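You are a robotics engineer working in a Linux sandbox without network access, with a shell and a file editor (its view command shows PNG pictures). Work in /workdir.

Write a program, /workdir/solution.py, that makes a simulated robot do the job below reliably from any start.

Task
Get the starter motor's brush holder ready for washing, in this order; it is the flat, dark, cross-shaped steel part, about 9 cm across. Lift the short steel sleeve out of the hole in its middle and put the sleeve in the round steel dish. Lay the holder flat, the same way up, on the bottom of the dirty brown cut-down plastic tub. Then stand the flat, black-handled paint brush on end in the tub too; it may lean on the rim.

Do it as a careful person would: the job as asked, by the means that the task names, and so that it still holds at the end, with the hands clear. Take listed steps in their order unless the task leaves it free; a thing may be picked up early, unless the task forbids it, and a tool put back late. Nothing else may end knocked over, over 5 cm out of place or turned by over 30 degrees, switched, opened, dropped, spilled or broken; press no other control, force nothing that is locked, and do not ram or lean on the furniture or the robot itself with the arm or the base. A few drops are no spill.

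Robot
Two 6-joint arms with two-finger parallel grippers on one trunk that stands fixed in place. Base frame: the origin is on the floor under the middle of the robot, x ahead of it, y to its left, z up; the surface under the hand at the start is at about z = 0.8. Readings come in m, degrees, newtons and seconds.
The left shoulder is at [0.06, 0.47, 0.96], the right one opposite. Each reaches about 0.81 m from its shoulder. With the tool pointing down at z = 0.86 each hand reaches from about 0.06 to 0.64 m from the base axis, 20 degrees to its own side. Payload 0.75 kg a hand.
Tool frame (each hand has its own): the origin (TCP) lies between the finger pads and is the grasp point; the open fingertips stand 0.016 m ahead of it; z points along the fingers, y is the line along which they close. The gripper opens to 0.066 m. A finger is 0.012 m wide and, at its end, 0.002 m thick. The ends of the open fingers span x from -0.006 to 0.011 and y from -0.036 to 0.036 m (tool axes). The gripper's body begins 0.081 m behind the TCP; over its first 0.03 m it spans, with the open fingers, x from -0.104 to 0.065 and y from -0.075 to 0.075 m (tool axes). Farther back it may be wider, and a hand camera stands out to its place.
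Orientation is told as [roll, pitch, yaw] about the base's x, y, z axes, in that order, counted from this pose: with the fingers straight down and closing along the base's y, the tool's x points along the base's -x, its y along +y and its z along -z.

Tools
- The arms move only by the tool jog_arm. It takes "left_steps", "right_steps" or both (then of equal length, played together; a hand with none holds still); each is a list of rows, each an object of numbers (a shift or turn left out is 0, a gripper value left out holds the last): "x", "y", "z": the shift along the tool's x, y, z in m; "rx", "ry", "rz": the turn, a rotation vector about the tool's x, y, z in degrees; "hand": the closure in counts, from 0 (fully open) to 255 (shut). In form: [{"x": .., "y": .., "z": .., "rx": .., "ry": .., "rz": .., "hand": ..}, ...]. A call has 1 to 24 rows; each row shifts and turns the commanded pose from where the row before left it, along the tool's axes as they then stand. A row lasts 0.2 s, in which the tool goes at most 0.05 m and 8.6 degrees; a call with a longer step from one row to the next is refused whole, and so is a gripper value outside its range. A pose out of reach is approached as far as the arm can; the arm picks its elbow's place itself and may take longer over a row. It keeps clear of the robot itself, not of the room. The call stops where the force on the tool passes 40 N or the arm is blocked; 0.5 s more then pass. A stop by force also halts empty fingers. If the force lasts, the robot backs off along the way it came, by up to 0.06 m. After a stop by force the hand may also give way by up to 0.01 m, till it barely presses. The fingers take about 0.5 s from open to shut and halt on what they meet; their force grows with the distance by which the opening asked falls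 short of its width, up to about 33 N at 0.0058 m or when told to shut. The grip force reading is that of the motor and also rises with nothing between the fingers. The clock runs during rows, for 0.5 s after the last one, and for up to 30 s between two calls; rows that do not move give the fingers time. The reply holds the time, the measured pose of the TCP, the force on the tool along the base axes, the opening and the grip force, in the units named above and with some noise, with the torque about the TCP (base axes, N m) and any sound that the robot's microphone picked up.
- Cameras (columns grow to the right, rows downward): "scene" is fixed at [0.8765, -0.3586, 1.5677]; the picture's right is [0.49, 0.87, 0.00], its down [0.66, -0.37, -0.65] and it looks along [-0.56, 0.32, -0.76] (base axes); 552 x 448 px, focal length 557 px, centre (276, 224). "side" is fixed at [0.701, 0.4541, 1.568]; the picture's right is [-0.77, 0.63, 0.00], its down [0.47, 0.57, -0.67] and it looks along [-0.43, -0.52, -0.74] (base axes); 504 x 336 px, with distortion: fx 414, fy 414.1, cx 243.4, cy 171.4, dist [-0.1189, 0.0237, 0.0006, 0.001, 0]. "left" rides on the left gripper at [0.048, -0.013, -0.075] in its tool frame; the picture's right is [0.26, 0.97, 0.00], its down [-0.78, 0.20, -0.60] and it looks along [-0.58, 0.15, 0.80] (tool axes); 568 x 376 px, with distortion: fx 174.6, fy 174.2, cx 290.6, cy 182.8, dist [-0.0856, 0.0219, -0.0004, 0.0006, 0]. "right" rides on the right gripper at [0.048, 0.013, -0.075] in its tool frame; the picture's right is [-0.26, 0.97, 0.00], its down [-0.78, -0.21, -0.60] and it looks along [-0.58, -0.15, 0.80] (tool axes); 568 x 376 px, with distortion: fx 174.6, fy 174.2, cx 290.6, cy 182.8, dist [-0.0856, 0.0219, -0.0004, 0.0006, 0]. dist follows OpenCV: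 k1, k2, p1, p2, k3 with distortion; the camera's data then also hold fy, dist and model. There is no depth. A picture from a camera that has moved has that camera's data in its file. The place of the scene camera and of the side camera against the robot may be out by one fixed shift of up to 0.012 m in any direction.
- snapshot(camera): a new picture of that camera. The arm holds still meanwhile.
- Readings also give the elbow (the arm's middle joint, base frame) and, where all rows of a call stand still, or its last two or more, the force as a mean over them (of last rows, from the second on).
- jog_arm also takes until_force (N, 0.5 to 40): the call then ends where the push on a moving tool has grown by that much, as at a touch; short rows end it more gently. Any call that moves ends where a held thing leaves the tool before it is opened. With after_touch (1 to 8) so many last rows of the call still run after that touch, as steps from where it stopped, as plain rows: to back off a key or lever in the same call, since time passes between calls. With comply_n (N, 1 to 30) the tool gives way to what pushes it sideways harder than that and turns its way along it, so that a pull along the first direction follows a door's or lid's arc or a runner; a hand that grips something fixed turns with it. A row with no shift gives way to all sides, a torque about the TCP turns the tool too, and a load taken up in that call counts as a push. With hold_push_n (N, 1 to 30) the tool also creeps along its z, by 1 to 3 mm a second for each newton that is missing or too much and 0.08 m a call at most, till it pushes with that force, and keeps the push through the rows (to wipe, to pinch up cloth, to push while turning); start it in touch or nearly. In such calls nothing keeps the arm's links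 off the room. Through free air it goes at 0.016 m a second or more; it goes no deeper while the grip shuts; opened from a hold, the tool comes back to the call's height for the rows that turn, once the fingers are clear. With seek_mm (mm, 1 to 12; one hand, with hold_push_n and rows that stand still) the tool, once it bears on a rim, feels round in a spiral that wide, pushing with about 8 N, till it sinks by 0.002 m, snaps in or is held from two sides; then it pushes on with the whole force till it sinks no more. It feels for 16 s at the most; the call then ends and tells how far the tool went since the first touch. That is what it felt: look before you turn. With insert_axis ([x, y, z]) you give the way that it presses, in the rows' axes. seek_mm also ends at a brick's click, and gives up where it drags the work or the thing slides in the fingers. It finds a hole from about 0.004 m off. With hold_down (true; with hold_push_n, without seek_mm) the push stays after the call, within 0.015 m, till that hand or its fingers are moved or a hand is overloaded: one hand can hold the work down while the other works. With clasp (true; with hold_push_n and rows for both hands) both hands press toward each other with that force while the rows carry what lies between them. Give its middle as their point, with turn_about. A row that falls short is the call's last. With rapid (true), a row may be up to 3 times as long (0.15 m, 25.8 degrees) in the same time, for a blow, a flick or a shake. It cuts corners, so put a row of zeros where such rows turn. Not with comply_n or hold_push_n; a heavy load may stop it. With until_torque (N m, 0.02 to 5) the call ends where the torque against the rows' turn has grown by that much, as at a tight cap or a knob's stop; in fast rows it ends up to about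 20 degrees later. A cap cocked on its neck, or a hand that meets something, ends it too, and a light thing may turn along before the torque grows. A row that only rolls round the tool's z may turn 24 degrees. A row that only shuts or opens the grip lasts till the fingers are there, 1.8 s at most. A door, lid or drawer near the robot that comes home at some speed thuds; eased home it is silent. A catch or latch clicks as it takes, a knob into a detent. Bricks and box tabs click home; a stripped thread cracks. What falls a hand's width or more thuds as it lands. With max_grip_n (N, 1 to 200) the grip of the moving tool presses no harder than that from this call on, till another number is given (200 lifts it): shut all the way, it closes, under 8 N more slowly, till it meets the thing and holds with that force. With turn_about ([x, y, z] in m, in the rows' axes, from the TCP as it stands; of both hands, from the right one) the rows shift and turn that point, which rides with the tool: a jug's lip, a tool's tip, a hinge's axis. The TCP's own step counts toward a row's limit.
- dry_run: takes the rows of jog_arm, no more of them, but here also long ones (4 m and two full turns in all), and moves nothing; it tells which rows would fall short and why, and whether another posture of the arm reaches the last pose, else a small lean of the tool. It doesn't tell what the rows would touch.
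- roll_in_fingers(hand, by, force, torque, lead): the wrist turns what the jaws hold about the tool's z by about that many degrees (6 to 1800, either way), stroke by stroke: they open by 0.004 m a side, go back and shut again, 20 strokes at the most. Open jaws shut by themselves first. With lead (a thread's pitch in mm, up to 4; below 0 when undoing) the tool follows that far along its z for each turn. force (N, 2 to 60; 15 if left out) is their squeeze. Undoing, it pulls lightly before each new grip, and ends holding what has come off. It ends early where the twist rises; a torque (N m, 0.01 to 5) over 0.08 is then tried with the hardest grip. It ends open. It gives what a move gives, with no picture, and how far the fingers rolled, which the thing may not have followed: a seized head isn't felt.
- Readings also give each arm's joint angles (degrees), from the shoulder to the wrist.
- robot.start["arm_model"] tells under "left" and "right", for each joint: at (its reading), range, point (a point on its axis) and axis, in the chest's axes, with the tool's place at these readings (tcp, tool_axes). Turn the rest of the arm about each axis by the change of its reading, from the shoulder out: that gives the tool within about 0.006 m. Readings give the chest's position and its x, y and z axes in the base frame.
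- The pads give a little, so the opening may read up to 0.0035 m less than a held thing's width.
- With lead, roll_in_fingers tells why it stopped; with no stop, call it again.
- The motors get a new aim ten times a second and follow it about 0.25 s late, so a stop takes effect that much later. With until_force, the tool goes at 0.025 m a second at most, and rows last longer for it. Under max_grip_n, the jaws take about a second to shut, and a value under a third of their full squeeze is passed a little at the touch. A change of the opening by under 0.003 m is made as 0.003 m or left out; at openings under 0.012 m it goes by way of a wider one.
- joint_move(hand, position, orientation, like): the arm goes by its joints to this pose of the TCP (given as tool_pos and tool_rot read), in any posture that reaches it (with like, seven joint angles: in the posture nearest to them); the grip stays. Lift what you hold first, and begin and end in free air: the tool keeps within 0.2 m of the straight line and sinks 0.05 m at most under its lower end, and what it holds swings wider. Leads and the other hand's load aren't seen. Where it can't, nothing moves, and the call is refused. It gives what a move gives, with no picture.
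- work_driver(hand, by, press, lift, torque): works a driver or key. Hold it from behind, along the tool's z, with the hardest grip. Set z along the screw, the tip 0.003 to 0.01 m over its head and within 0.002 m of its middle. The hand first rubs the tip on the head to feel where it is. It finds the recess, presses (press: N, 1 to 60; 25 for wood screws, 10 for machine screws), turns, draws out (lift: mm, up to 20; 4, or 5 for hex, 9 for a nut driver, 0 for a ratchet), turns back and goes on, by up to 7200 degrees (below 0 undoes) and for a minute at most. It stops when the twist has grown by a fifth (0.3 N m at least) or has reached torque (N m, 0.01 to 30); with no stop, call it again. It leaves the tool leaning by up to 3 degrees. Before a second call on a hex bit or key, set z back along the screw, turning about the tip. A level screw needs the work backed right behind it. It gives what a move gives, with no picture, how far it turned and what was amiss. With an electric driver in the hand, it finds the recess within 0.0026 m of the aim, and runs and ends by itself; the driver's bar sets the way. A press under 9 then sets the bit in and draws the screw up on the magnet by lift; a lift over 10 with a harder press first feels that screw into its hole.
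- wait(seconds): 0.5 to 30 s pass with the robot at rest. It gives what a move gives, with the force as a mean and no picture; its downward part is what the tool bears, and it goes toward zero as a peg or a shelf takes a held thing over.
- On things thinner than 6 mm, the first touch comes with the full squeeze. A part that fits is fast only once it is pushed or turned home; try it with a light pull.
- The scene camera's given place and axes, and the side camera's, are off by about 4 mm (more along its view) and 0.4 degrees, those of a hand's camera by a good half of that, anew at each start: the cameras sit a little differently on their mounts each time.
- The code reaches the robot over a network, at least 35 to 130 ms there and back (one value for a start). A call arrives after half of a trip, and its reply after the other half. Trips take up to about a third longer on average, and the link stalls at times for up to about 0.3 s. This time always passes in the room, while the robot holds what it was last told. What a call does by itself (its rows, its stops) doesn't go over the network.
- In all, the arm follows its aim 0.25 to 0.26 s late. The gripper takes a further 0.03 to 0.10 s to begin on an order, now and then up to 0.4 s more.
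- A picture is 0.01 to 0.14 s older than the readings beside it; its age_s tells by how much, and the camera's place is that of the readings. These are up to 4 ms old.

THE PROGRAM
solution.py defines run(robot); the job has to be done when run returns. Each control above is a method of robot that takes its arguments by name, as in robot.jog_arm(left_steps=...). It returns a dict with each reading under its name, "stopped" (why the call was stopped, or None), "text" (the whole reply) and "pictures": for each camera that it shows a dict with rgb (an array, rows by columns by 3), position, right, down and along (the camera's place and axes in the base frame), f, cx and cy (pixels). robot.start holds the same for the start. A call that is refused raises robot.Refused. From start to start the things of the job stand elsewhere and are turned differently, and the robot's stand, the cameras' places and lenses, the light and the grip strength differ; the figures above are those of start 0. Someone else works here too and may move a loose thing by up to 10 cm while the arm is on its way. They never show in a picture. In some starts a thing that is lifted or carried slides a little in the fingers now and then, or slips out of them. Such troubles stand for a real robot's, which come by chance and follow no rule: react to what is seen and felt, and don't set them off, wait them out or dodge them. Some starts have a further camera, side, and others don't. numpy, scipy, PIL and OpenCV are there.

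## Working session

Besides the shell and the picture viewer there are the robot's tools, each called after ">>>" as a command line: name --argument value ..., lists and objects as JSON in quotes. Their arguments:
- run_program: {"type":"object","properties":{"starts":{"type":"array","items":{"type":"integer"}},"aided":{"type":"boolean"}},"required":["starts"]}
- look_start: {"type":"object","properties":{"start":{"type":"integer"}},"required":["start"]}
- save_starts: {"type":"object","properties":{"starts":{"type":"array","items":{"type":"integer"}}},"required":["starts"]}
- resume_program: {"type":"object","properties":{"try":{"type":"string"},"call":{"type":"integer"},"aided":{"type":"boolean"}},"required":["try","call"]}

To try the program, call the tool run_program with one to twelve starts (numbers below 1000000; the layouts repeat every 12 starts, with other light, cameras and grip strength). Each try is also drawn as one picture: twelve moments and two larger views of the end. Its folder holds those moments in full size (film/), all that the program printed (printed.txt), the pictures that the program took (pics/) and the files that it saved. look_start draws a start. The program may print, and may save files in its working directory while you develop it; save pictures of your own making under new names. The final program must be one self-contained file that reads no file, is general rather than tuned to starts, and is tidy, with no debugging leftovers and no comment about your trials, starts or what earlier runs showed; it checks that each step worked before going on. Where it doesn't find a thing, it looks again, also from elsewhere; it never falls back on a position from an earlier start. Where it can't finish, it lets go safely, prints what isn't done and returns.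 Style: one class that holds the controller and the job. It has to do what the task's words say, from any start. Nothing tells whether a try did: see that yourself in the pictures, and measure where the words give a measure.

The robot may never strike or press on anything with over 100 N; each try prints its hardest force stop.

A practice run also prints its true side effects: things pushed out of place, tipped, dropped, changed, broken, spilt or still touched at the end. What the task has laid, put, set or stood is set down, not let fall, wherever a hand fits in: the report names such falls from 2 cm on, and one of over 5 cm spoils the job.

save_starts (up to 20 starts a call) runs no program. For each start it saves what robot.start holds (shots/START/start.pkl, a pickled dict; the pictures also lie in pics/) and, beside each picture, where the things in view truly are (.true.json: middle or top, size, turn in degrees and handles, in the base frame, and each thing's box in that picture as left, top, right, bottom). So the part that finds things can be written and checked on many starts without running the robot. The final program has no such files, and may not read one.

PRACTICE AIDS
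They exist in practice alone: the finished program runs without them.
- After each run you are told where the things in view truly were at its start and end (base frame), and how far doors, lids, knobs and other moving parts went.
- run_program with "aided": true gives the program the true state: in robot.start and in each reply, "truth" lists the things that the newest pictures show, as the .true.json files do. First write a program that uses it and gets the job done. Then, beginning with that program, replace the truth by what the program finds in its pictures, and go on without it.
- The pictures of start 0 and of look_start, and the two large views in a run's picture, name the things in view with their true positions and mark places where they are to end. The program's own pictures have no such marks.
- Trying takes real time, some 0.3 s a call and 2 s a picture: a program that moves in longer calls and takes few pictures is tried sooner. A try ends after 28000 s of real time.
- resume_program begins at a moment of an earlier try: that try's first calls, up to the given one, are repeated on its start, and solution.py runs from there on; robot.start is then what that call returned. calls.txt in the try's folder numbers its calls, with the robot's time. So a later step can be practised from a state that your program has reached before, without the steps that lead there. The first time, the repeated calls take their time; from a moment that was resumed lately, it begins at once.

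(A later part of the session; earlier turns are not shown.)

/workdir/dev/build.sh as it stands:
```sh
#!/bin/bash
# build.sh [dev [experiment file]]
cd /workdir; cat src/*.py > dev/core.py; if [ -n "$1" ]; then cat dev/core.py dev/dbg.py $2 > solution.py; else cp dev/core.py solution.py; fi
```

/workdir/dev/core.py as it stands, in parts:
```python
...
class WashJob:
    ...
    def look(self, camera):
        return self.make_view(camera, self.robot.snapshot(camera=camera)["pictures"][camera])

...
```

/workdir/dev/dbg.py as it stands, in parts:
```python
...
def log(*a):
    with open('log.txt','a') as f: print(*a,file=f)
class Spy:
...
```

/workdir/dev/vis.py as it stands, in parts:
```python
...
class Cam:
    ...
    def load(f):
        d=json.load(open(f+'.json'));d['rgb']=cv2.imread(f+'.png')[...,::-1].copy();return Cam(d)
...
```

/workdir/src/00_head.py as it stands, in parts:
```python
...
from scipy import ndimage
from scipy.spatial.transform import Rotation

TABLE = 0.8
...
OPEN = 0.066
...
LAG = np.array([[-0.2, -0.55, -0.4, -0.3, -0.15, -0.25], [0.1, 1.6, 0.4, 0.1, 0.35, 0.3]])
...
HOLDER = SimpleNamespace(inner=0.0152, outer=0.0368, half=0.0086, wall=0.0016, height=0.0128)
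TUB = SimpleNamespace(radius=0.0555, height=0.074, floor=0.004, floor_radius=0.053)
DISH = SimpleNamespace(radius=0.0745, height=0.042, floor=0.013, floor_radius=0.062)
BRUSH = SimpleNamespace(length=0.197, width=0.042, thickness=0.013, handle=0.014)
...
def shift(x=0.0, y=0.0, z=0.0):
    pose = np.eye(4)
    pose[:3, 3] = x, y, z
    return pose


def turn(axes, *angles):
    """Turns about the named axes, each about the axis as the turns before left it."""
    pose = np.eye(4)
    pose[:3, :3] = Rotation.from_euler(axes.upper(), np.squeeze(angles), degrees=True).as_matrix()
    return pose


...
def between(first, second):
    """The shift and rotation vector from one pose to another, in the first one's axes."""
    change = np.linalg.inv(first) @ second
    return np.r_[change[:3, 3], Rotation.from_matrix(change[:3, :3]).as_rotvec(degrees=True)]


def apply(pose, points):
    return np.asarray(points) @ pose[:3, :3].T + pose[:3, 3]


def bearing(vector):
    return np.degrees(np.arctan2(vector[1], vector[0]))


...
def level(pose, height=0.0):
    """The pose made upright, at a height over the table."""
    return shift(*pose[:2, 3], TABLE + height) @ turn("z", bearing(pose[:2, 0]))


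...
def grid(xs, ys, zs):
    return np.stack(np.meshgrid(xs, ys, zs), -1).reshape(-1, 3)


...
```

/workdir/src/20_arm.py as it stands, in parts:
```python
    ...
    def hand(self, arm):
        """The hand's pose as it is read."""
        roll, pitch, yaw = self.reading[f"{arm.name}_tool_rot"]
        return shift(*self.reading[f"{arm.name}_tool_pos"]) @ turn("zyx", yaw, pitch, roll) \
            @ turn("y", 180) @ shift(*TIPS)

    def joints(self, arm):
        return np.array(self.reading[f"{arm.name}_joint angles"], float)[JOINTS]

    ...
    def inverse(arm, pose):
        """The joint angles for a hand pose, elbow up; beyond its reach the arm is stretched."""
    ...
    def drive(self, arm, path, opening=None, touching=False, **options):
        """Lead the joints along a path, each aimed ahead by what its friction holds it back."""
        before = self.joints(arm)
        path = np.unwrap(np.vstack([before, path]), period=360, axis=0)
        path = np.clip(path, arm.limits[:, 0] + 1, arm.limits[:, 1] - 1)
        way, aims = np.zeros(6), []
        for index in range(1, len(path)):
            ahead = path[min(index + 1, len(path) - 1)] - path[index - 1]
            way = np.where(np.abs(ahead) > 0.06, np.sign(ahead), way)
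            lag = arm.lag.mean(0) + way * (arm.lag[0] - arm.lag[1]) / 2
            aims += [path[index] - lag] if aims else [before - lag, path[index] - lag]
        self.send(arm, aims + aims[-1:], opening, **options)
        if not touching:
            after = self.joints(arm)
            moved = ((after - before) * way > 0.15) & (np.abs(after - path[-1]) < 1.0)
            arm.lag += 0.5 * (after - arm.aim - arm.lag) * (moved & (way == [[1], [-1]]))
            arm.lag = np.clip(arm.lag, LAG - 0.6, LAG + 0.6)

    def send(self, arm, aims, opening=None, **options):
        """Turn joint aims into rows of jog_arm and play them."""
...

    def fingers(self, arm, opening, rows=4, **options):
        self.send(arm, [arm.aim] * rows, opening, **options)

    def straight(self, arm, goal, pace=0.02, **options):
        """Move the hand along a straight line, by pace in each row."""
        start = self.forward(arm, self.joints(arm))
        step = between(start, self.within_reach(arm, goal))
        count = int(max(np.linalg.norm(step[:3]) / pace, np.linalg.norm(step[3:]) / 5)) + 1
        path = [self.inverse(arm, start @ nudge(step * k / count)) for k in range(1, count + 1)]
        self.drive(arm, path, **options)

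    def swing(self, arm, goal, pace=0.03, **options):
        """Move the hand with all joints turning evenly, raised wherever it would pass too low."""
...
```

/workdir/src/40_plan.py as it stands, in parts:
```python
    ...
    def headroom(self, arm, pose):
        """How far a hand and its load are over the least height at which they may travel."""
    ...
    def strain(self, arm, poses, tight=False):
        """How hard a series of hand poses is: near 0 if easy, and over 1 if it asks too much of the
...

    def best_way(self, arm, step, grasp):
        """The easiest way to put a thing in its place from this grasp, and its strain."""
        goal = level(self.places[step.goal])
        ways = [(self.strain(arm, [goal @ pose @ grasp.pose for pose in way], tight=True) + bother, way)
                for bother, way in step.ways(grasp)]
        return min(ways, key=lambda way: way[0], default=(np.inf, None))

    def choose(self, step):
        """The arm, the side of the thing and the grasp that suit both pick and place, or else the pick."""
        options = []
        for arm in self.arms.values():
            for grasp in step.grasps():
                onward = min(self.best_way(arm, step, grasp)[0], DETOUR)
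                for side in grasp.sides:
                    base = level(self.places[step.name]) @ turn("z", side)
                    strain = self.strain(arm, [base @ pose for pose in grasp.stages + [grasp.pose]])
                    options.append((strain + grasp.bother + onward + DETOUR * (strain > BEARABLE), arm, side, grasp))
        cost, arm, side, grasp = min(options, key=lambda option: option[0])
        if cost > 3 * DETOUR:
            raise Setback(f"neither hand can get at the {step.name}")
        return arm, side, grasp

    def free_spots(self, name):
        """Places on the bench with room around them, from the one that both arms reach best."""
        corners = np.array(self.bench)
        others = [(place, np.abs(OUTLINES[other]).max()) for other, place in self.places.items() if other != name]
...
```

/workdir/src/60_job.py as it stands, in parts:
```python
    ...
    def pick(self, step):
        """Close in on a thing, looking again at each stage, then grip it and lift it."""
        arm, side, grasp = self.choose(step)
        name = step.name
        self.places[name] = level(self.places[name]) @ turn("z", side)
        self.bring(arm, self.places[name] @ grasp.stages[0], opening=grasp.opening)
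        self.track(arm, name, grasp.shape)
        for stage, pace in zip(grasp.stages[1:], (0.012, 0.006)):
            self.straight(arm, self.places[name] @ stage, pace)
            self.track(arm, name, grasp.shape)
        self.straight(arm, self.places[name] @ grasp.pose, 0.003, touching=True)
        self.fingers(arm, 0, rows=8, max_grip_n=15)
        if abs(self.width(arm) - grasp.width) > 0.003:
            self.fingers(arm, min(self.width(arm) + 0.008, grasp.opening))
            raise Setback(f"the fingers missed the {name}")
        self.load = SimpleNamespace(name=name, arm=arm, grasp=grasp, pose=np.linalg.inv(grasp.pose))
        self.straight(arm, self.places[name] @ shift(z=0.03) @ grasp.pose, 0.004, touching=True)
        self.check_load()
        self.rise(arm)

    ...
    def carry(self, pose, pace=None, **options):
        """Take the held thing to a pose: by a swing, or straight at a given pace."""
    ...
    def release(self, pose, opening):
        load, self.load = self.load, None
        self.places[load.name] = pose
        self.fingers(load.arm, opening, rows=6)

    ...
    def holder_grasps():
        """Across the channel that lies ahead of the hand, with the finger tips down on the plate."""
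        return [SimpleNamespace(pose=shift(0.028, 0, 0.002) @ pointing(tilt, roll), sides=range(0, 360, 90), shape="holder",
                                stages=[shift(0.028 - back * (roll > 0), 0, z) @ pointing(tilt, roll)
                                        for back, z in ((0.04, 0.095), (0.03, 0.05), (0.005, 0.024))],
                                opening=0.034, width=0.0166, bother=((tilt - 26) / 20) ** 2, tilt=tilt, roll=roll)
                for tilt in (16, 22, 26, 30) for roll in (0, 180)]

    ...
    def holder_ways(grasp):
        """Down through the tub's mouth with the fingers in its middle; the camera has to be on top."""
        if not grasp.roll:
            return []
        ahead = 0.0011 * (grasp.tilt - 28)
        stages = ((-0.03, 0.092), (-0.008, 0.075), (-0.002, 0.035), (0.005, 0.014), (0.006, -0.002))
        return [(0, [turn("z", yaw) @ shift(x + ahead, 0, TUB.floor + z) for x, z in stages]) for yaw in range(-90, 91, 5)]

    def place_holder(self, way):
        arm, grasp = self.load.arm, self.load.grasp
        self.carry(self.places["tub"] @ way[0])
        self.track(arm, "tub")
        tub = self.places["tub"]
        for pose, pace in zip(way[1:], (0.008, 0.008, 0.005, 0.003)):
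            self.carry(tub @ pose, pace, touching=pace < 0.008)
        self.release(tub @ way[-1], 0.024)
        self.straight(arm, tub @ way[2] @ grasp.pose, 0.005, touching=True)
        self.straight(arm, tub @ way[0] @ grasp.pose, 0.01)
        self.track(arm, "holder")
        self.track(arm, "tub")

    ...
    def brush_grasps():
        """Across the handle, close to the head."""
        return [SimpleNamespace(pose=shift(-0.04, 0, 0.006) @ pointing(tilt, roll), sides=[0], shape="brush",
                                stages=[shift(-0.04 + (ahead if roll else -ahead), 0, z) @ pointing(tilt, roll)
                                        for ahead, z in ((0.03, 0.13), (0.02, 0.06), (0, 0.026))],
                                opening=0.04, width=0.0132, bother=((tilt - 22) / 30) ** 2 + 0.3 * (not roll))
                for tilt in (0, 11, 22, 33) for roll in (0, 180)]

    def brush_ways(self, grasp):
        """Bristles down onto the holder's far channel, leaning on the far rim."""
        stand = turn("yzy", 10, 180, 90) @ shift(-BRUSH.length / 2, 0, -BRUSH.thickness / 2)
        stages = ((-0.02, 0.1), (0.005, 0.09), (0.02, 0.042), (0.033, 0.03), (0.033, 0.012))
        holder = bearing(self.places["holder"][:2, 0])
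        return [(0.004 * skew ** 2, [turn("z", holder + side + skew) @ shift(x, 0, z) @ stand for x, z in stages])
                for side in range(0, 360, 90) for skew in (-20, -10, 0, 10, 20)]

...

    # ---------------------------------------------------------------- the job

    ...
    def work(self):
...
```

View /tmp/m.png

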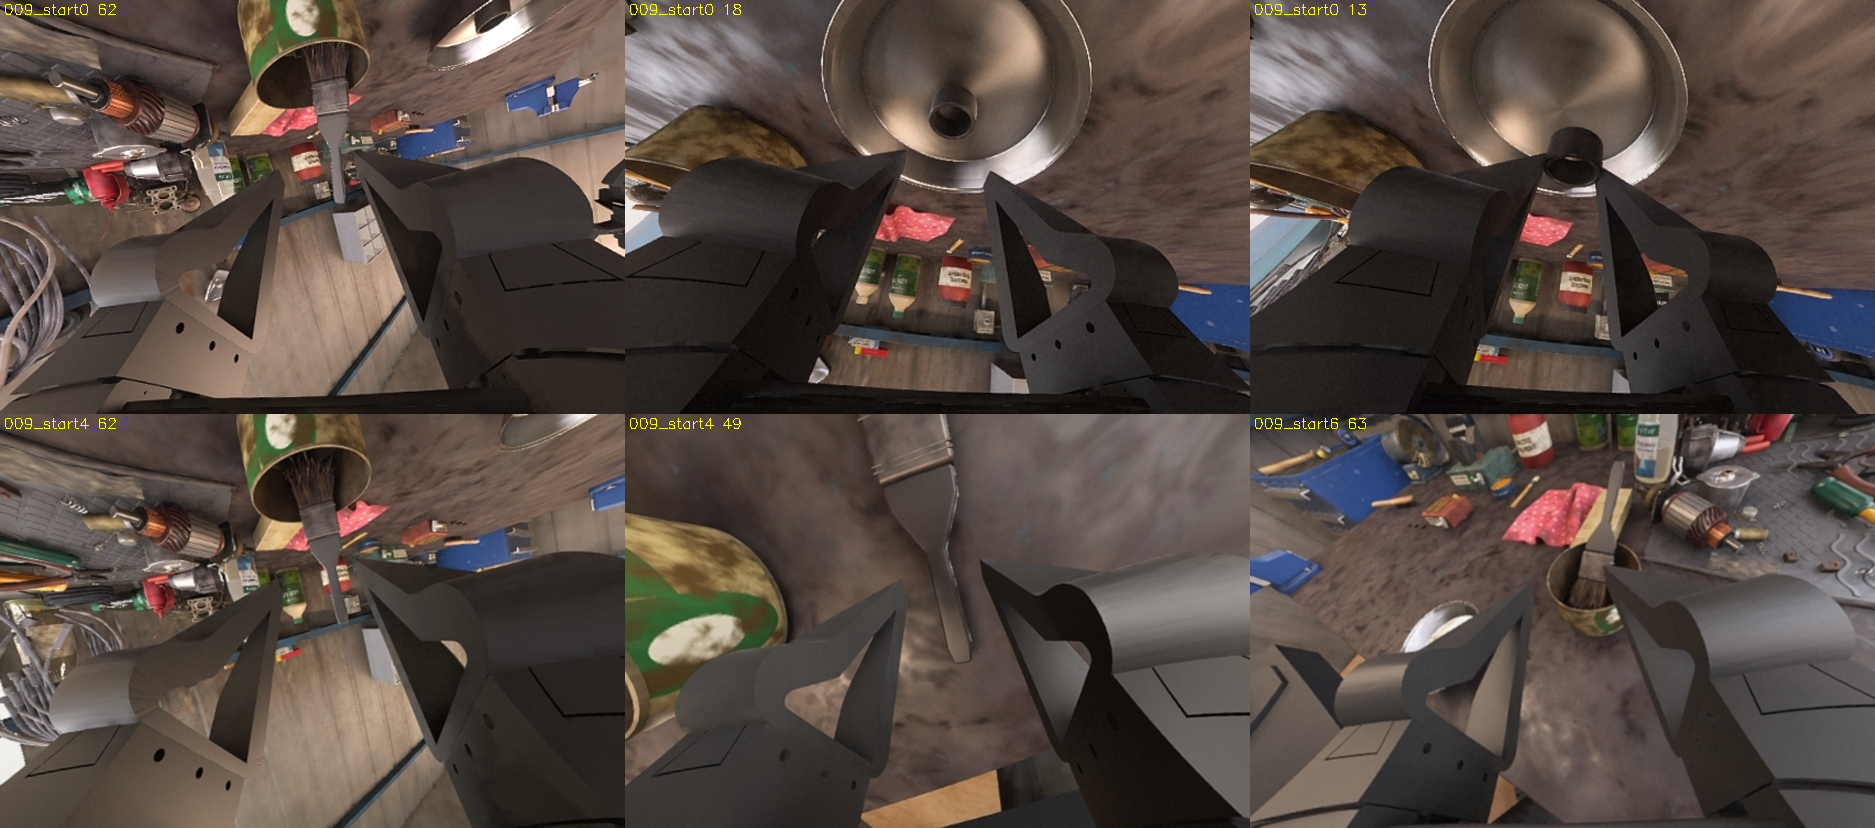

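```bash
cd /workdir && python3 - <<'E'
p='src/20_arm.py';s=open(p).read()
s=s.replace('''(np.abs(after - path[-1]) < 1.0)''','''(np.abs(after - path[-1]) < 2)''')
s=s.replace("LAG - 0.6, LAG + 0.6","LAG - 0.8, LAG + 0.8")
s=s.replace('''    def fingers(self, arm, opening, rows=4, **options):
        self.send(arm, [arm.aim] * rows, opening, **options)
''','''    def fingers(self, arm, opening, **options):
        """Stop pressing on whatever the hand touches, then move the fingers."""
        self.drive(arm, [self.joints(arm)], touching=True)
        self.send(arm, [arm.aim] * 7, opening, **options)
''')
open(p,'w').write(s)

p='src/40_plan.py';s=open(p).read()
s=s.replace('''    def best_way(self, arm, step, grasp):
        """The easiest way to put a thing in its place from this grasp, and its strain."""
        goal = level(self.places[step.goal])
        ways = [(self.strain(arm, [goal @ pose @ grasp.pose for pose in way], tight=True) + bother, way)
                for bother, way in step.ways(grasp)]
        return min(ways, key=lambda way: way[0], default=(np.inf, None))
''','''    def best_way(self, arm, step, grasp):
        """The easiest way to put a thing in its place from this grasp, and its strain."""
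        goal = level(self.places[step.goal])

        def cost(bother, way):
            poses = [goal @ pose @ grasp.pose for pose in way]
            twist = self.inverse(arm, poses[0])[5] - self.joints(arm)[5] if self.load else 0
            return bother + self.strain(arm, poses, tight=True) + (twist / 400) ** 2

        return min(((cost(bother, way), way) for bother, way in step.ways(grasp)),
                   key=lambda option: option[0], default=(np.inf, None))

    def lookout(self, arm, point, sights, avoid=None):
        """The easiest hand pose from which an arm's camera has a point in plain view, along one of the
        sights (bother, bearing from the point, elevation, distance), and clear of the points to avoid."""
        def cost(bother, pose):
            gap = 1 if avoid is None else distance.cdist(apply(pose, arm.points), avoid).min()
            return bother + self.strain(arm, [pose]) + (max(0.07 - gap, 0) / 0.02) ** 2 \\
                + (max(0.02 - self.headroom(arm, pose), 0) / 0.02) ** 2

        options = [(bother, shift(*point) @ turn("zy", azimuth, -90 - elevation) @ shift(z=-span)
                    @ turn("zx", roll, -18) @ np.linalg.inv(arm.mount))
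                   for bother, azimuth, elevation, span in sights for roll in range(0, 360, 30)]
        return min(options, key=lambda option: cost(*option))[1]
''')
open(p,'w').write(s)
p='src/00_head.py';s=open(p).read()
s=s.replace("from scipy.spatial.transform","from scipy.spatial import distance\nfrom scipy.spatial.transform")
s=s.replace("floor=0.004, floor_radius=0.053","floor=0.004, floor_radius=0.051")
open(p,'w').write(s)

p='src/60_job.py';s=open(p).read()
s=s.replace("self.fingers(arm, 0, rows=8, max_grip_n=15)","self.fingers(arm, 0, max_grip_n=15)").replace("opening, rows=6)","opening)")
s=s.replace("for tilt in (16, 22, 26, 30)","for tilt in (20, 26, 30)").replace("((tilt - 26) / 20) ** 2, tilt=tilt","((tilt - 27) / 20) ** 2, tilt=tilt")
s=s.replace('''        if not grasp.roll:
            return []
        ahead = 0.0011 * (grasp.tilt - 28)
        stages = ((-0.03, 0.092), (-0.008, 0.075), (-0.002, 0.035), (0.005, 0.014), (0.006, -0.002))
        return [(0, [turn("z", yaw) @ shift(x + ahead, 0, TUB.floor + z) for x, z in stages]) for yaw in range(-90, 91, 5)]
''','''        if not grasp.roll or grasp.tilt < 25:
            return []
        stages = ((-0.03, 0.092), (-0.006, 0.075), (0, 0.035), (0.007, 0.014), (0.01, -0.002))
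        return [(0, [turn("z", yaw) @ shift(x, 0, TUB.floor + z) for x, z in stages]) for yaw in range(-90, 91, 5)]
''')
s=s.replace('''        self.straight(arm, tub @ way[2] @ grasp.pose, 0.005, touching=True)
        self.straight(arm, tub @ way[0] @ grasp.pose, 0.01)
''','''        self.straight(arm, tub @ way[-1] @ shift(z=0.03) @ grasp.pose, 0.005, touching=True)
        self.straight(arm, tub @ way[1] @ shift(z=0.02) @ grasp.pose, 0.01)
        self.straight(arm, tub @ way[0] @ shift(z=0.01) @ grasp.pose, 0.01)
''')
a=s.index("    def brush_ways");b=s.index("    # ---------------------------------------------------------------- the job")
s=s[:a]+'''    def gap(self, azimuth):
        """The room for the brush's foot between the holder and the tub's wall, in this direction."""
        holder = np.linalg.inv(level(self.places["tub"]) @ turn("z", azimuth)) @ level(self.places["holder"])
        corners = apply(holder, np.vstack([apply(turn("z", side), grid(HOLDER.outer, (-HOLDER.half, HOLDER.half), 0))
                                           for side in range(0, 360, 90)]))
        return FOOT_LIMIT - corners[np.abs(corners[:, 1]) < BRUSH.width / 2 + 0.008, 0].max()

    def brush_ways(self, grasp):
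        """Bristles down into the gap beside the holder, which then keeps the foot from sliding."""
        stages = ((0.012, 0.092, 2), (0.036, 0.03, 2), (0.0385, 0, 2), (0.033, 0.001, 8))
        return [((max(0.022 - self.gap(azimuth), 0) / 0.006) ** 2,
                 [turn("z", azimuth) @ shift(out, 0, TUB.floor + z) @ turn("yzy", lean, face, 90)
                  @ shift(-BRUSH.length / 2, 0, -BRUSH.thickness / 2) for out, z, lean in stages])
                for azimuth in range(0, 360, 10) for face in (0, 180) if self.gap(azimuth) > 0.01]

    def place_brush(self, way):
        arm, grasp = self.load.arm, self.load.grasp
        other = self.arms["left" if arm.name == "right" else "right"]
        tub = level(self.places["tub"])
        self.carry(tub @ way[0])
        outward = bearing(way[0][:2, 3])
        sights = [((skew / 50) ** 2 + ((elevation - 45) / 30) ** 2, outward + side + skew, elevation, 0.22)
                  for side in (-90, 90) for skew in (-40, -20, 0, 20, 40) for elevation in (35, 45, 55)]
        avoid = np.vstack([apply(tub @ pose @ grasp.pose, arm.points) for pose in way[:3:2]])
        self.swing(other, self.lookout(other, apply(tub, (0, 0, 0.1)), sights, avoid), opening=OPEN)
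        self.watch(other, tub)
        self.carry(tub @ way[0], 0.01)
        self.carry(tub @ way[1], 0.008)
        self.watch(other, tub)
        self.carry(tub @ way[2] @ shift(-0.022), 0.004)
        self.watch(other, tub)
        self.carry(tub @ way[2] @ shift(0.004), 0.003, touching=True)
        self.watch(other, tub)
        self.carry(tub @ way[3], 0.002, touching=True)
        self.watch(other, tub)
        self.release(tub @ way[3], grasp.opening)
        self.look(other.name)
        self.straight(arm, self.hand(arm) @ shift(z=-0.08), 0.01)
        self.look(other.name)

    def watch(self, other, tub):
        self.look(other.name)

'''+s[b:]
s=s.replace("for tilt in (0, 11, 22, 33) for roll in (0, 180)]","for tilt in (5, 16, 28, 38) for roll in (0, 180)]").replace("((tilt - 22) / 30) ** 2 + 0.3","((tilt - 25) / 30) ** 2 + 0.3")
open(p,'w').write(s)
p='src/00_head.py';s=open(p).read()
s=s.replace('''YAWS =''','''FOOT_LIMIT = np.sqrt(TUB.floor_radius ** 2 - BRUSH.width ** 2 / 4)    # how far out the brush fits on the tub's floor
YAWS =''')
open(p,'w').write(s)
E
cat > dev/e8.py <<'E'
class Exp(Dev):
    def watch(s,other,tub):
        s.look(other.name);arm=s.load.arm;T=s.robot.TR
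        b=T['brush'];ti,ya=np.radians([b['tilt'],b['yaw']]);u=np.array([np.cos(ti)*np.cos(ya),np.cos(ti)*np.sin(ya),-np.sin(ti)])
        old=np.linalg.inv(tub)@s.hand(arm)@s.load.pose
        tt=shift(*T['tub']['centre'][:2],TABLE);M=np.eye(4);y=(tub@old)[:3,1];y=y-u*(y@u);y/=np.linalg.norm(y)
        M[:3,:3]=tub[:3,:3].T@np.c_[u,y,np.cross(u,y)];M[:3,3]=tub[:3,:3].T@(np.array(b['centre'])-tt[:3,3]);M=M@shift(z=-.0065)
        foot=apply(M,(.0985,0,.0065))
        log('   WATCH foot r %.1f z %.1f az %.0f lean %.1f'%(1e3*np.hypot(*foot[:2]),1e3*foot[2],bearing(foot),90-b['tilt']),'foot err',1e3*(foot-apply(old,(.0985,0,.0065))),between(old,M)[3:])
        s.load.pose=np.linalg.inv(s.hand(arm))@tub@M
    def place_brush(s,way):
        a=bearing(way[0][:2,3]);log('GAP',a,s.gap(a),'face',way[0][:3,2]);super().place_brush(way)
def run(robot):
    s=Exp(Spy(robot));s.work();s.look('scene')
E
dev/build.sh dev dev/e8.py; sed -i 's/        if n==.holder. and way/        if n=="brush": a=bearing(way[0][:2,3]);print("     az",round(a),"gap",round(j.gap(a),4),way[0][:3,2])\n&/' dev/t_plan.py; python3 dev/t_plan.py 0 1 3 4 6 8 10 11 | grep -v sleeve
```

```text
 0 holder right side   0 tilt 30 flip 1 pick 0.00 place 1.13 0.1s [  81.  -35.   47. -100.] [  39.   -9.   50. -163.]
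 0 brush  right side   0 tilt 28 flip 1 pick 0.00 place 0.07 0.7s [131. -53.  25. -88.] [  94.   99.   41. -120.]
     az -110 gap 0.0204 [-0.3 -0.9 -0. ]
 1 holder right side   0 tilt 30 flip 1 pick 0.00 place 0.02 0.1s [ 93. -39.  40. -98.] [  65.  -17.   39. -148.]
 1 brush  right side   0 tilt 16 flip 1 pick 0.02 place 0.08 0.7s [63. 13. 80. 48.] [ 115.  132.   52. -152.]
     az -120 gap 0.0204 [-0.5 -0.9 -0. ]
 3 holder right side   0 tilt 30 flip 1 pick 0.00 place 0.07 0.1s [ 88. -38.  46. -92.] [  59.  -13.   41. -155.]
 3 brush  right side   0 tilt 28 flip 1 pick 0.00 place 0.07 0.7s [92.  4. 81.  7.] [ 106.  108.   40. -128.]
     az -110 gap 0.0204 [-0.3 -0.9 -0. ]
 4 holder left  side   0 tilt 30 flip 1 pick 0.03 place 1.71 0.1s [  65.  -32.   55. -103.] [  34.   -5.   52. -169.]
 4 brush  right side   0 tilt 28 flip 1 pick 0.00 place 0.05 0.6s [ 83. -34.  55. -86.] [ 77. -86.  48. 108.]
     az -170 gap 0.0214 [-1.  -0.2 -0. ]
 6 holder right side   0 tilt 30 flip 1 pick 0.00 place 0.07 0.1s [ 88. -38.  46. -92.] [  60.  -13.   40. -155.]
 6 brush  right side   0 tilt 16 flip 0 pick 0.03 place 0.07 0.6s [138.  -1.  21.   3.] [109. 125.  53.  33.]
     az -110 gap 0.0204 [-0.3 -0.9 -0. ]
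 8 holder right side   0 tilt 30 flip 1 pick 0.26 place 2.01 0.1s [  52.  -29.   58. -111.] [ 32.   5.  53. 171.]
 8 brush  right side   0 tilt 16 flip 1 pick 0.06 place 0.01 0.6s [58.  5. 87. 16.] [  84. -102.   59.  126.]
     az 180 gap 0.0214 [-1.  0. -0.]
10 holder right side   0 tilt 26 flip 1 pick 0.00 place 0.01 0.1s [  78.  -29.   49. -107.] [ 69.  15.  42. 147.]
10 brush  right side   0 tilt 16 flip 0 pick 0.00 place 0.07 0.6s [128.   3.  25.  -7.] [ 122. -138.   54.  -23.]
     az -160 gap 0.0204 [-0.9 -0.3 -0. ]
11 holder left  side   0 tilt 30 flip 1 pick 0.03 place 1.69 0.1s [  65.  -32.   55. -103.] [  34.   -5.   52. -169.]
11 brush  right side   0 tilt 28 flip 1 pick 0.00 place 0.05 0.6s [ 84. -26.  72. -53.] [ 76. -86.  48. 108.]
     az -170 gap 0.0214 [-1.  -0.2 -0. ]
```

```bash
cd /workdir && sed -i 's/self.strain(arm, poses, tight=True)/self.strain(arm, poses, tight=step.name == "holder")/' src/40_plan.py && dev/build.sh dev dev/e8.py
```

```text
(no output)
```

>>> run_program --starts '[1,4,6,8]' --aided true

```text
start 1: the program ran to its end; ended at 241 s after 117 calls; force stops 0; side effects: none; picture: runs/010_start1/film.png
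truly, at the start (base frame, m): keeper sleeve middle [0.41, -0.1, 0.809], turned -90.0 degrees; dish top [0.46, 0.146, 0.814], turned -27.0 degrees; brush holder middle [0.41, -0.1, 0.806], turned -90.0 degrees; wash tub top [0.532, -0.088, 0.804], turned -91.0 degrees; paint brush middle [0.525, -0.328, 0.806], turned 136.0 degrees; cut-down tub middle [0.532, -0.088, 0.837], turned -91.0 degrees; steel parts dish middle [0.46, 0.146, 0.821], turned -27.0 degrees; scrap of emery cloth middle [0.662, -0.265, 0.806], its own corners [[0.646, -0.222, 0.805], [0.642, -0.307, 0.807], [0.679, -0.308, 0.806], [0.682, -0.224, 0.807]], 94% lying open
truly, at the end (base frame, m): keeper sleeve middle [0.464, 0.143, 0.823], turned -80.0 degrees; dish top [0.46, 0.146, 0.814], turned -27.0 degrees; brush holder middle [0.545, -0.071, 0.81], turned -71.0 degrees; wash tub top [0.536, -0.081, 0.804], turned -90.0 degrees; paint brush middle [0.5, -0.12, 0.886], turned 41.0 degrees; cut-down tub middle [0.536, -0.081, 0.837], turned -90.0 degrees; steel parts dish middle [0.46, 0.146, 0.821], turned -27.0 degrees; tester switch middle [0.668, 0.432, 0.824], turned to -17.9 degrees (shut -18.0, open 18.0)
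truly, parts that move: centre plate turns from 0 (shut) to 360 (open) degrees: 0 at the start, 0 to 0 on the way, 0 at the end; shift fork turns from 0 (shut) to 22 (open) degrees: -0 at the start, -0 to -0 on the way, -0 at the end; drive pinion slides from 0 (shut) to 15 (open) mm: -0 at the start, -0 to -0 on the way, -0 at the end; tester switch turns from -18 (shut) to 18 (open) degrees: -17.9 at the start, -17.9 to -17.9 on the way, -17.9 at the end; spring coil slides from 0 (shut) to 5 (open) mm: 0 at the start, 0 to 0 on the way, 0 at the end
Trying again: the right arm was stopped: stopped in row 9 (right hand): the arm was blocked (forearm on something outside); the commanded pose is now the measured one.
Trying again: the right arm was stopped: stopped in row 6 (right hand): the arm was blocked; the commanded pose is now the measured one.
Trying again: the right arm was stopped: stopped in row 8 (right hand): the arm was blocked (forearm on something outside); the commanded pose is now the measured one.
Trying again: the right arm was stopped: stopped in row 20 (right hand): the held thing left the tool; the commanded pose is now the measured one.
Trying again: the brush slipped out of the fingers.

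start 4: the program ran to its end; ended at 154 s after 78 calls; force stops 0; side effects: none; picture: runs/010_start4/film.png
truly, at the start (base frame, m): keeper sleeve middle [0.41, 0.0, 0.809], turned -90.0 degrees; dish top [0.383, 0.245, 0.814], turned 50.0 degrees; brush holder middle [0.41, 0.0, 0.806], turned -90.0 degrees; wash tub top [0.55, 0.02, 0.804], turned -90.0 degrees; paint brush middle [0.496, -0.145, 0.806], turned -24.0 degrees; cut-down tub middle [0.55, 0.02, 0.837], turned -90.0 degrees; steel parts dish middle [0.383, 0.245, 0.821], turned 50.0 degrees
truly, at the end (base frame, m): keeper sleeve middle [0.384, 0.244, 0.823], turned -58.0 degrees; dish top [0.383, 0.245, 0.814], turned 50.0 degrees; brush holder middle [0.563, 0.011, 0.81], turned -121.0 degrees; wash tub top [0.553, 0.019, 0.804], turned -90.0 degrees; paint brush middle [0.496, 0.013, 0.902], turned -18.0 degrees; cut-down tub middle [0.553, 0.019, 0.837], turned -90.0 degrees; steel parts dish middle [0.383, 0.245, 0.821], turned 50.0 degrees
truly, parts that move: centre plate turns from 0 (shut) to 360 (open) degrees: 0 at the start, 0 to 0 on the way, 0 at the end; shift fork turns from 0 (shut) to 22 (open) degrees: -0 at the start, -0 to -0 on the way, -0 at the end; drive pinion slides from 0 (shut) to 15 (open) mm: -0 at the start, -0 to -0 on the way, -0 at the end; tester switch turns from -18 (shut) to 18 (open) degrees: -17.9 at the start, -17.9 to -17.9 on the way, -17.9 at the end; spring coil slides from 0 (shut) to 5 (open) mm: 0 at the start, 0 to 0 on the way, 0 at the end

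start 6: the program crashed; ended at 303 s after 136 calls; force stops 7, the hardest at 40 N; side effects: wash tub was pushed out of place; wash brush is still touched; wash brush does not stay where it was left; picture: runs/010_start6/film.png
truly, at the start (base frame, m): keeper sleeve middle [0.36, -0.05, 0.809], turned -90.0 degrees; dish top [0.34, 0.155, 0.814], turned 54.0 degrees; brush holder middle [0.36, -0.05, 0.806], turned -90.0 degrees; wash tub top [0.5, -0.03, 0.804], turned -90.0 degrees; paint brush middle [0.361, -0.272, 0.806], turned 32.0 degrees; cut-down tub middle [0.5, -0.03, 0.837], turned -90.0 degrees; steel parts dish middle [0.34, 0.155, 0.821], turned 54.0 degrees; scrap of emery cloth middle [0.612, -0.215, 0.806], its own corners [[0.596, -0.172, 0.805], [0.592, -0.257, 0.807], [0.629, -0.258, 0.806], [0.632, -0.174, 0.807]], 94% lying open
truly, at the end (base frame, m): keeper sleeve middle [0.338, 0.151, 0.823], turned -81.0 degrees; dish top [0.34, 0.155, 0.814], turned 54.0 degrees; brush holder middle [0.505, 0.033, 0.81], turned -55.0 degrees; wash tub top [0.501, 0.033, 0.804], turned -87.0 degrees; paint brush middle [0.464, -0.046, 0.971], turned 50.0 degrees; cut-down tub middle [0.501, 0.033, 0.837], turned -87.0 degrees; starter armature middle [0.691, -0.11, 0.834], turned -131.0 degrees; taped carton middle [0.655, 0.013, 0.818], turned -89.0 degrees; scrap of emery cloth middle [0.612, -0.215, 0.806], its own corners [[0.596, -0.172, 0.805], [0.592, -0.257, 0.807], [0.629, -0.258, 0.806], [0.632, -0.174, 0.807]], 94% lying open; shift fork middle [0.717, -0.088, 0.868], turned to -0.0 degrees (shut 0.0, open 22.0); centre plate middle [0.707, -0.091, 0.839], turned to 0.0 degrees (shut 0.0, open 360.0);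 steel parts dish middle [0.34, 0.155, 0.821], turned 54.0 degrees; drive pinion middle [0.727, -0.067, 0.834], slid to -0.0 (shut 0.0, open 0.015); solenoid plunger middle [0.672, -0.205, 0.813], turned -80.0 degrees; carbon brush middle [0.64, -0.272, 0.811], turned 10.0 degrees; carbon brush middle [0.628, -0.308, 0.811], turned -80.0 degrees
truly, parts that move: centre plate turns from 0 (shut) to 360 (open) degrees: 0 at the start, 0 to 0 on the way, 0 at the end; shift fork turns from 0 (shut) to 22 (open) degrees: -0 at the start, -0 to -0 on the way, -0 at the end; drive pinion slides from 0 (shut) to 15 (open) mm: -0 at the start, -0 to -0 on the way, -0 at the end; spring coil slides from 0 (shut) to 5 (open) mm: 0 at the start, 0 to 0 on the way, 0 at the end
opped in row 5 (right hand): the arm was blocked (forearm on something outside); the commanded pose is now the measured one.
Trying again: the right arm was stopped: stopped in row 4 (right hand): the force on the tool passed its limit at 40 N (the readings are from after the stop); the commanded pose is now the measured one.
Trying again: the right arm was stopped: stopped in row 8 (right hand): the force on the tool passed its limit at 40 N (the readings are from after the stop); the commanded pose is now the measured one.
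Trying again: the right arm was stopped: stopped in row 4 (right hand): the force on the tool passed its limit at 40 N (the readings are from after the stop); the commanded pose is now the measured one.
Trying again: the right arm was stopped: stopped in row 3 (right hand): the force on the tool passed its limit at 40 N (the readings are from after the stop); the commanded pose is now the measured one.
Trying again: the right arm was stopped: stopped in row 4 (right hand): the force on the tool passed its limit at 40 N (the readings are from after the stop); the commanded pose is now the measured one.
Traceback (most recent call last):
  File "solution.py", line 928, in run
    s=Exp(Spy(robot));s.work();s.look('scene')
                      ~~~~~~^^
  File "solution.py", line 852, in work
    self.rise(arm)
    ~~~~~~~~~^^^^^
  File "solution.py", line 282, in rise
    self.straight(arm, shift(z=lack) @ hand, pace=0.01, touching=True)
    ~~~~~~~~~~~~~^^^^^^^^^^^^^^^^^^^^^^^^^^^^^^^^^^^^^^^^^^^^^^^^^^^^^
  File "solution.py", line 888, in straight
    try: super().straight(arm,goal,*a,**k)
         ~~~~~~~~~~~~~~~~^^^^^^^^^^^^^^^^^
  File "solution.py", line 260, in straight
    self.drive(arm, path, **options)
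    ~~~~~~~~~~^^^^^^^^^^^^^^^^^^^^^^
  File "solution.py", line 222, in drive
    self.send(arm, aims + aims[-1:], opening, **options)
    ~~~~~~~~~^^^^^^^^^^^^^^^^^^^^^^^^^^^^^^^^^^^^^^^^^^^
  File "solution.py", line 247, in send
    raise Setback(f"the {arm.name} arm was stopped: {self.reading['stopped']}")
<run_path>.Setback: the right arm was stopped: stopped in row 4 (right hand): the force on the tool passed its limit at 40 N (the readings are from after the stop); the commanded pose is now the measured one

start 8: the program ran to its end; ended at 162 s after 82 calls; force stops 0; side effects: none; picture: runs/010_start8/film.png
truly, at the start (base frame, m): keeper sleeve middle [0.46, 0.0, 0.809], turned -90.0 degrees; dish top [0.525, 0.21, 0.814], turned -122.0 degrees; brush holder middle [0.46, 0.0, 0.806], turned -90.0 degrees; wash tub top [0.584, -0.056, 0.804], turned -9.0 degrees; paint brush middle [0.469, -0.268, 0.806], turned -174.0 degrees; cut-down tub middle [0.584, -0.056, 0.837], turned -9.0 degrees; steel parts dish middle [0.525, 0.21, 0.821], turned -122.0 degrees
truly, at the end (base frame, m): keeper sleeve middle [0.527, 0.207, 0.823], turned -57.0 degrees; dish top [0.525, 0.21, 0.814], turned -122.0 degrees; brush holder middle [0.595, -0.033, 0.81], turned -84.0 degrees; wash tub top [0.587, -0.044, 0.804], turned -13.0 degrees; paint brush middle [0.576, -0.079, 0.869], turned 75.0 degrees; cut-down tub middle [0.587, -0.044, 0.837], turned -13.0 degrees; steel parts dish middle [0.525, 0.21, 0.821], turned -122.0 degrees
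truly, parts that move: centre plate turns from 0 (shut) to 360 (open) degrees: 0 at the start, 0 to 0 on the way, 0 at the end; shift fork turns from 0 (shut) to 22 (open) degrees: -0 at the start, -0 to -0 on the way, -0 at the end; drive pinion slides from 0 (shut) to 15 (open) mm: -0 at the start, -0 to -0 on the way, -0 at the end; spring coil slides from 0 (shut) to 5 (open) mm: 0 at the start, 0 to 0 on the way, 0 at the end
```

```bash
cd /workdir && for s in 4 8; do echo == $s; sed -n '/GAP/,$p' runs/010_start$s/log.txt | cut -c1-160 | head -42; done
```

```text
== 4
GAP -170.0 0.019940918506507747 face [-1.  -0.2 -0. ]
         TRUE brush [0.529, -0.011, 0.98] yaw -89.0 tilt 87 z [0.88, 1.081]
         TRUE brush [0.533, 0.012, 0.982] yaw -76.0 tilt 90 z [0.883, 1.081]
 59 swing    r t120 at [ 534.   18. 1032.] err [-0.5  0.3 -2.2] [-0.2  0.1 -0.3] q [ 58.  40.  55. -60.  51.  73.] F [-9.4, -14.0, -0.4] w 0.0133 
         TRUE brush [0.533, 0.013, 0.983] yaw -71.0 tilt 90 z [0.884, 1.082]
 60 swing    l t125 at [532. 117. 977.] err [-0.9  1.1 -1.6] [ 0.1 -0.5 -1.1] q [20. 28. 86. 74. 53. 64.] F [-14.8, 7.3, 1.5] w 0.0658 
 61 look left
   WATCH foot r 18.4 z 84.5 az -157 lean 0.0 foot err [-4.7 -6.4 -9.9] [ 0. -2.  0.]
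         TRUE brush [0.535, 0.017, 0.995] yaw -9.0 tilt 92 z [0.896, 1.093]
 62 straight r t126 at [ 534.   22. 1045.] err [ 0.2 -0.7  0.5] [0.1 0.2 0.4] q [ 58.  40.  52. -61.  52.  74.] F [-11.7, -23.4, -4.0] w 0.0133 
         TRUE brush [0.511, 0.01, 0.916] yaw -45.0 tilt 92 z [0.817, 1.015]
 63 straight r t129 at [509.  19. 966.] err [ -0.9  -0.1 -16.2] [ 0.2  0.7 -1.1] q [ 61.  40.  68. -72.  48.  91.] F [6.0, 11.7, 0.2] w 0.0133 
 64 look left
   WATCH foot r 42.1 z 17.6 az -169 lean -2.0 foot err [-3.8  1.5 -0.4] [ 0.1 -2.5 -2.7]
         TRUE brush [0.507, 0.014, 0.924] yaw -32.0 tilt 94 z [0.824, 1.024]
 65 straight r t131 at [503.  23. 974.] err [-0.1  0.6  0.1] [-0.2  0.2 -0.1] q [ 62.  40.  68. -76.  50.  93.] F [1.4, -1.0, 4.0] w 0.0133 
 66 look left
   WATCH foot r 48.9 z 25.7 az -177 lean -4.0 foot err [-9.6  3.7 -0.4] [ 0.1 -4.8 -2.7]
         TRUE brush [0.508, 0.014, 0.91] yaw -29.0 tilt 98 z [0.81, 1.011]
 67 straight r t134 at [499.  27. 960.] err [-0.9  2.9 12.4] [-0.4 -1.3  0.2] q [ 63.  43.  70. -88.  52. 102.] F [1.7, 2.8, 8.6] w 0.0133 
 68 look left
   WATCH foot r 54.0 z 12.5 az 180 lean -8.0 foot err [-18.3   2.7  -0.1] [ 0.4 -9.4 -4.7]
         TRUE holder [0.563, 0.011, 0.81] yaw -121.0 tilt 0 z [0.804, 0.817]
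         TRUE brush [0.503, 0.013, 0.905] yaw -19.0 tilt 112 z [0.809, 1.0]
         TRUE tub [0.552, 0.019, 0.837] yaw -90.0 tilt 0 z [0.8, 0.874]
 69 straight r t137 at [482.  29. 952.] err [-0.6  1.7  3.9] [-0.2 -0.2  0.1] q [  66.   48.   74. -107.   64.  116.] F [1.6, 2.3, 5.6] w 0.0133 
 70 look left
   WATCH foot r 84.1 z 13.7 az 176 lean -22.0 foot err [-51.3   9.1   4.7] [  2.5 -27.6 -10.2]
         TRUE brush [0.496, 0.013, 0.902] yaw -18.0 tilt 116 z [0.808, 0.995]
 72 grip 0.040 r t141 at [482.  29. 952.] err [-0.5  0.5 -0.2] [ 0.1  0.1 -0.3] q [  66.   48.   74. -107.   64.  116.] F [-1.0, 0.3, -0.1] w 0.0403 
 73 look left
 74 straight r t143 at [402.  21. 945.] err [-0.1  1.1 -7.9] [-0.   0.4 -0.9] q [  75.   43.   86. -103.   72.  119.] F [6.9, 18.3, -8.8] w 0.0403 
 75 look left
 76 swing    l t148 at [ 279.  398. 1033.] err [-0.8 -2.5  2.6] [ 0.6 -0.6  0.6] q [ 18. -24. 116.   1.  88.   2.] F [10.9, -4.6, 3.1] w 0.0658 
 77 swing    r t154 at [ 276. -398. 1033.] err [-3.6  1.8  2.7] [-0.8 -0.7 -0.2] q [ 18. -25. 116.   1.  88.   2.] F [12.8, 6.1, 4.8] w 0.0403 
 78 look scene
== 8
GAP -110.0 0.023421759386363844 face [-0.3 -0.9 -0. ]
         TRUE brush [0.569, -0.07, 0.989] yaw -102.0 tilt 89 z [0.89, 1.087]
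 59 swing    r t118 at [ 577.  -74. 1035.] err [-1.8  0.   0.7] [-0.1  0.2 -0.2] q [  24.   31.   78.   89.   44. -103.] F [20.3, 7.9, -2.2] w 0.0132 
 61 swing    l t126 at [494. -27. 977.] err [-2.1 -0.6  3.3] [-0.1  0.3  0.1] q [  60.   34.   77.  -74.   36. -104.] F [-8.5, 17.0, 1.4] w 0.0655 
 62 look left
   WATCH foot r 21.9 z 90.5 az -134 lean 1.0 foot err [-8.5 -4.2 -7.2] [-0.  -2.9  0. ]
         TRUE brush [0.576, -0.071, 0.993] yaw 75.0 tilt 92 z [0.894, 1.092]
 63 straight r t128 at [ 584.  -76. 1040.] err [-1.   0.2 -1.9] [-0.   0.2  0. ] q [  24.   32.   78.   93.   45. -106.] F [-12.8, -3.6, 0.6] w 0.0132 
         TRUE brush [0.567, -0.092, 0.933] yaw 76.0 tilt 92 z [0.834, 1.032]
 64 straight r t131 at [576. -99. 980.] err [-0.6  0.6  0.3] [-0.  -0.1 -0.1] q [  22.   34.   87.  103.   48. -121.] F [2.0, 2.2, 4.1] w 0.0132 
 65 look left
   WATCH foot r 43.2 z 34.6 az -114 lean -2.0 foot err [-4.9 -6.5  0.3] [-0.  -4.1  0.1]
         TRUE brush [0.568, -0.094, 0.926] yaw 77.0 tilt 96 z [0.827, 1.024]
 66 straight r t132 at [ 578. -104.  973.] err [0.4 1.2 1.7] [-0.2 -0.2  0.1] q [  20.   36.   88.  109.   53. -128.] F [3.4, 3.9, 4.7] w 0.0132 
 67 look left
   WATCH foot r 51.4 z 28.0 az -110 lean -6.0 foot err [ -4.8 -13.1   0.3] [-0.1 -8.2  0.9]
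         TRUE holder [0.593, -0.046, 0.81] yaw -74.0 tilt 0 z [0.804, 0.817]
         TRUE brush [0.568, -0.096, 0.902] yaw 80.0 tilt 104 z [0.804, 1.0]
 68 straight r t135 at [ 577. -112.  949.] err [ 0.1 -0.2  4.7] [-0.1 -0.2  0.2] q [  19.   42.   90.  120.   62. -138.] F [1.8, 1.1, 5.9] w 0.0132 
 69 look left
   WATCH foot r 66.6 z 6.4 az -107 lean -14.0 foot err [ -6.2 -28.    1.6] [ -0.4 -16.    2.7]
         TRUE holder [0.595, -0.034, 0.81] yaw -84.0 tilt 0 z [0.804, 0.817]
         TRUE brush [0.563, -0.097, 0.901] yaw 80.0 tilt 125 z [0.816, 0.987]
         TRUE tub [0.587, -0.045, 0.837] yaw -13.0 tilt 0 z [0.8, 0.874]
 70 straight r t139 at [ 572. -130.  942.] err [-1.1  2.   0. ] [-0.2  0.   0.5] q [  19.   53.   88.  135.   86. -147.] F [-12.4, -4.9, 8.4] w 0.0132 
 71 look left
   WATCH foot r 112.8 z 20.3 az -107 lean -35.0 foot err [-19.3 -79.3  15.2] [ -2.3 -42.6   5.8]
         TRUE brush [0.562, -0.095, 0.902] yaw 80.0 tilt 125 z [0.816, 0.987]
         TRUE brush [0.576, -0.079, 0.869] yaw 75.0 tilt 151 z [0.816, 0.923]
 73 grip 0.040 r t142 at [ 570. -128.  942.] err [-1.2  2.2  0.4] [-0.1 -0.1  0.1] q [  20.   53.   87.  136.   86. -147.] F [-0.5, -1.0, -1.7] w 0.0403 
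 74 look left
 75 straight r t145 at [ 543. -194.  912.] err [-0.9  2.5  0.9] [-0.2 -0.4  0.1] q [  12.   54.   97.  130.   96. -152.] F [4.7, 3.0, 4.5] w 0.0403 
 76 look left
 78 swing    l t153 at [ 278.  400. 1031.] err [-2.2 -0.2  1.1] [ 0.7 -0.7 -0.3] q [ 17. -24. 117.   1.  87.   2.] F [11.1, -4.9, 4.7] w 0.0655 
 79 straight r t155 at [ 542. -194.  931.] err [-0.9  0.4  0.6] [ 0.1 -0.5  0.5] q [  12.   50.   99.  130.   96. -150.] F [13.2, 1.9, -12.7] w 0.0403 
 81 swing    r t162 at [ 275. -402. 1032.] err [-4.7 -2.3  2.4] [-0.2 -1.3  0.5] q [ 17. -26. 117.   0.  87.   3.] F [11.3, 2.2, 7.0] w 0.0403 
 82 look scene
```

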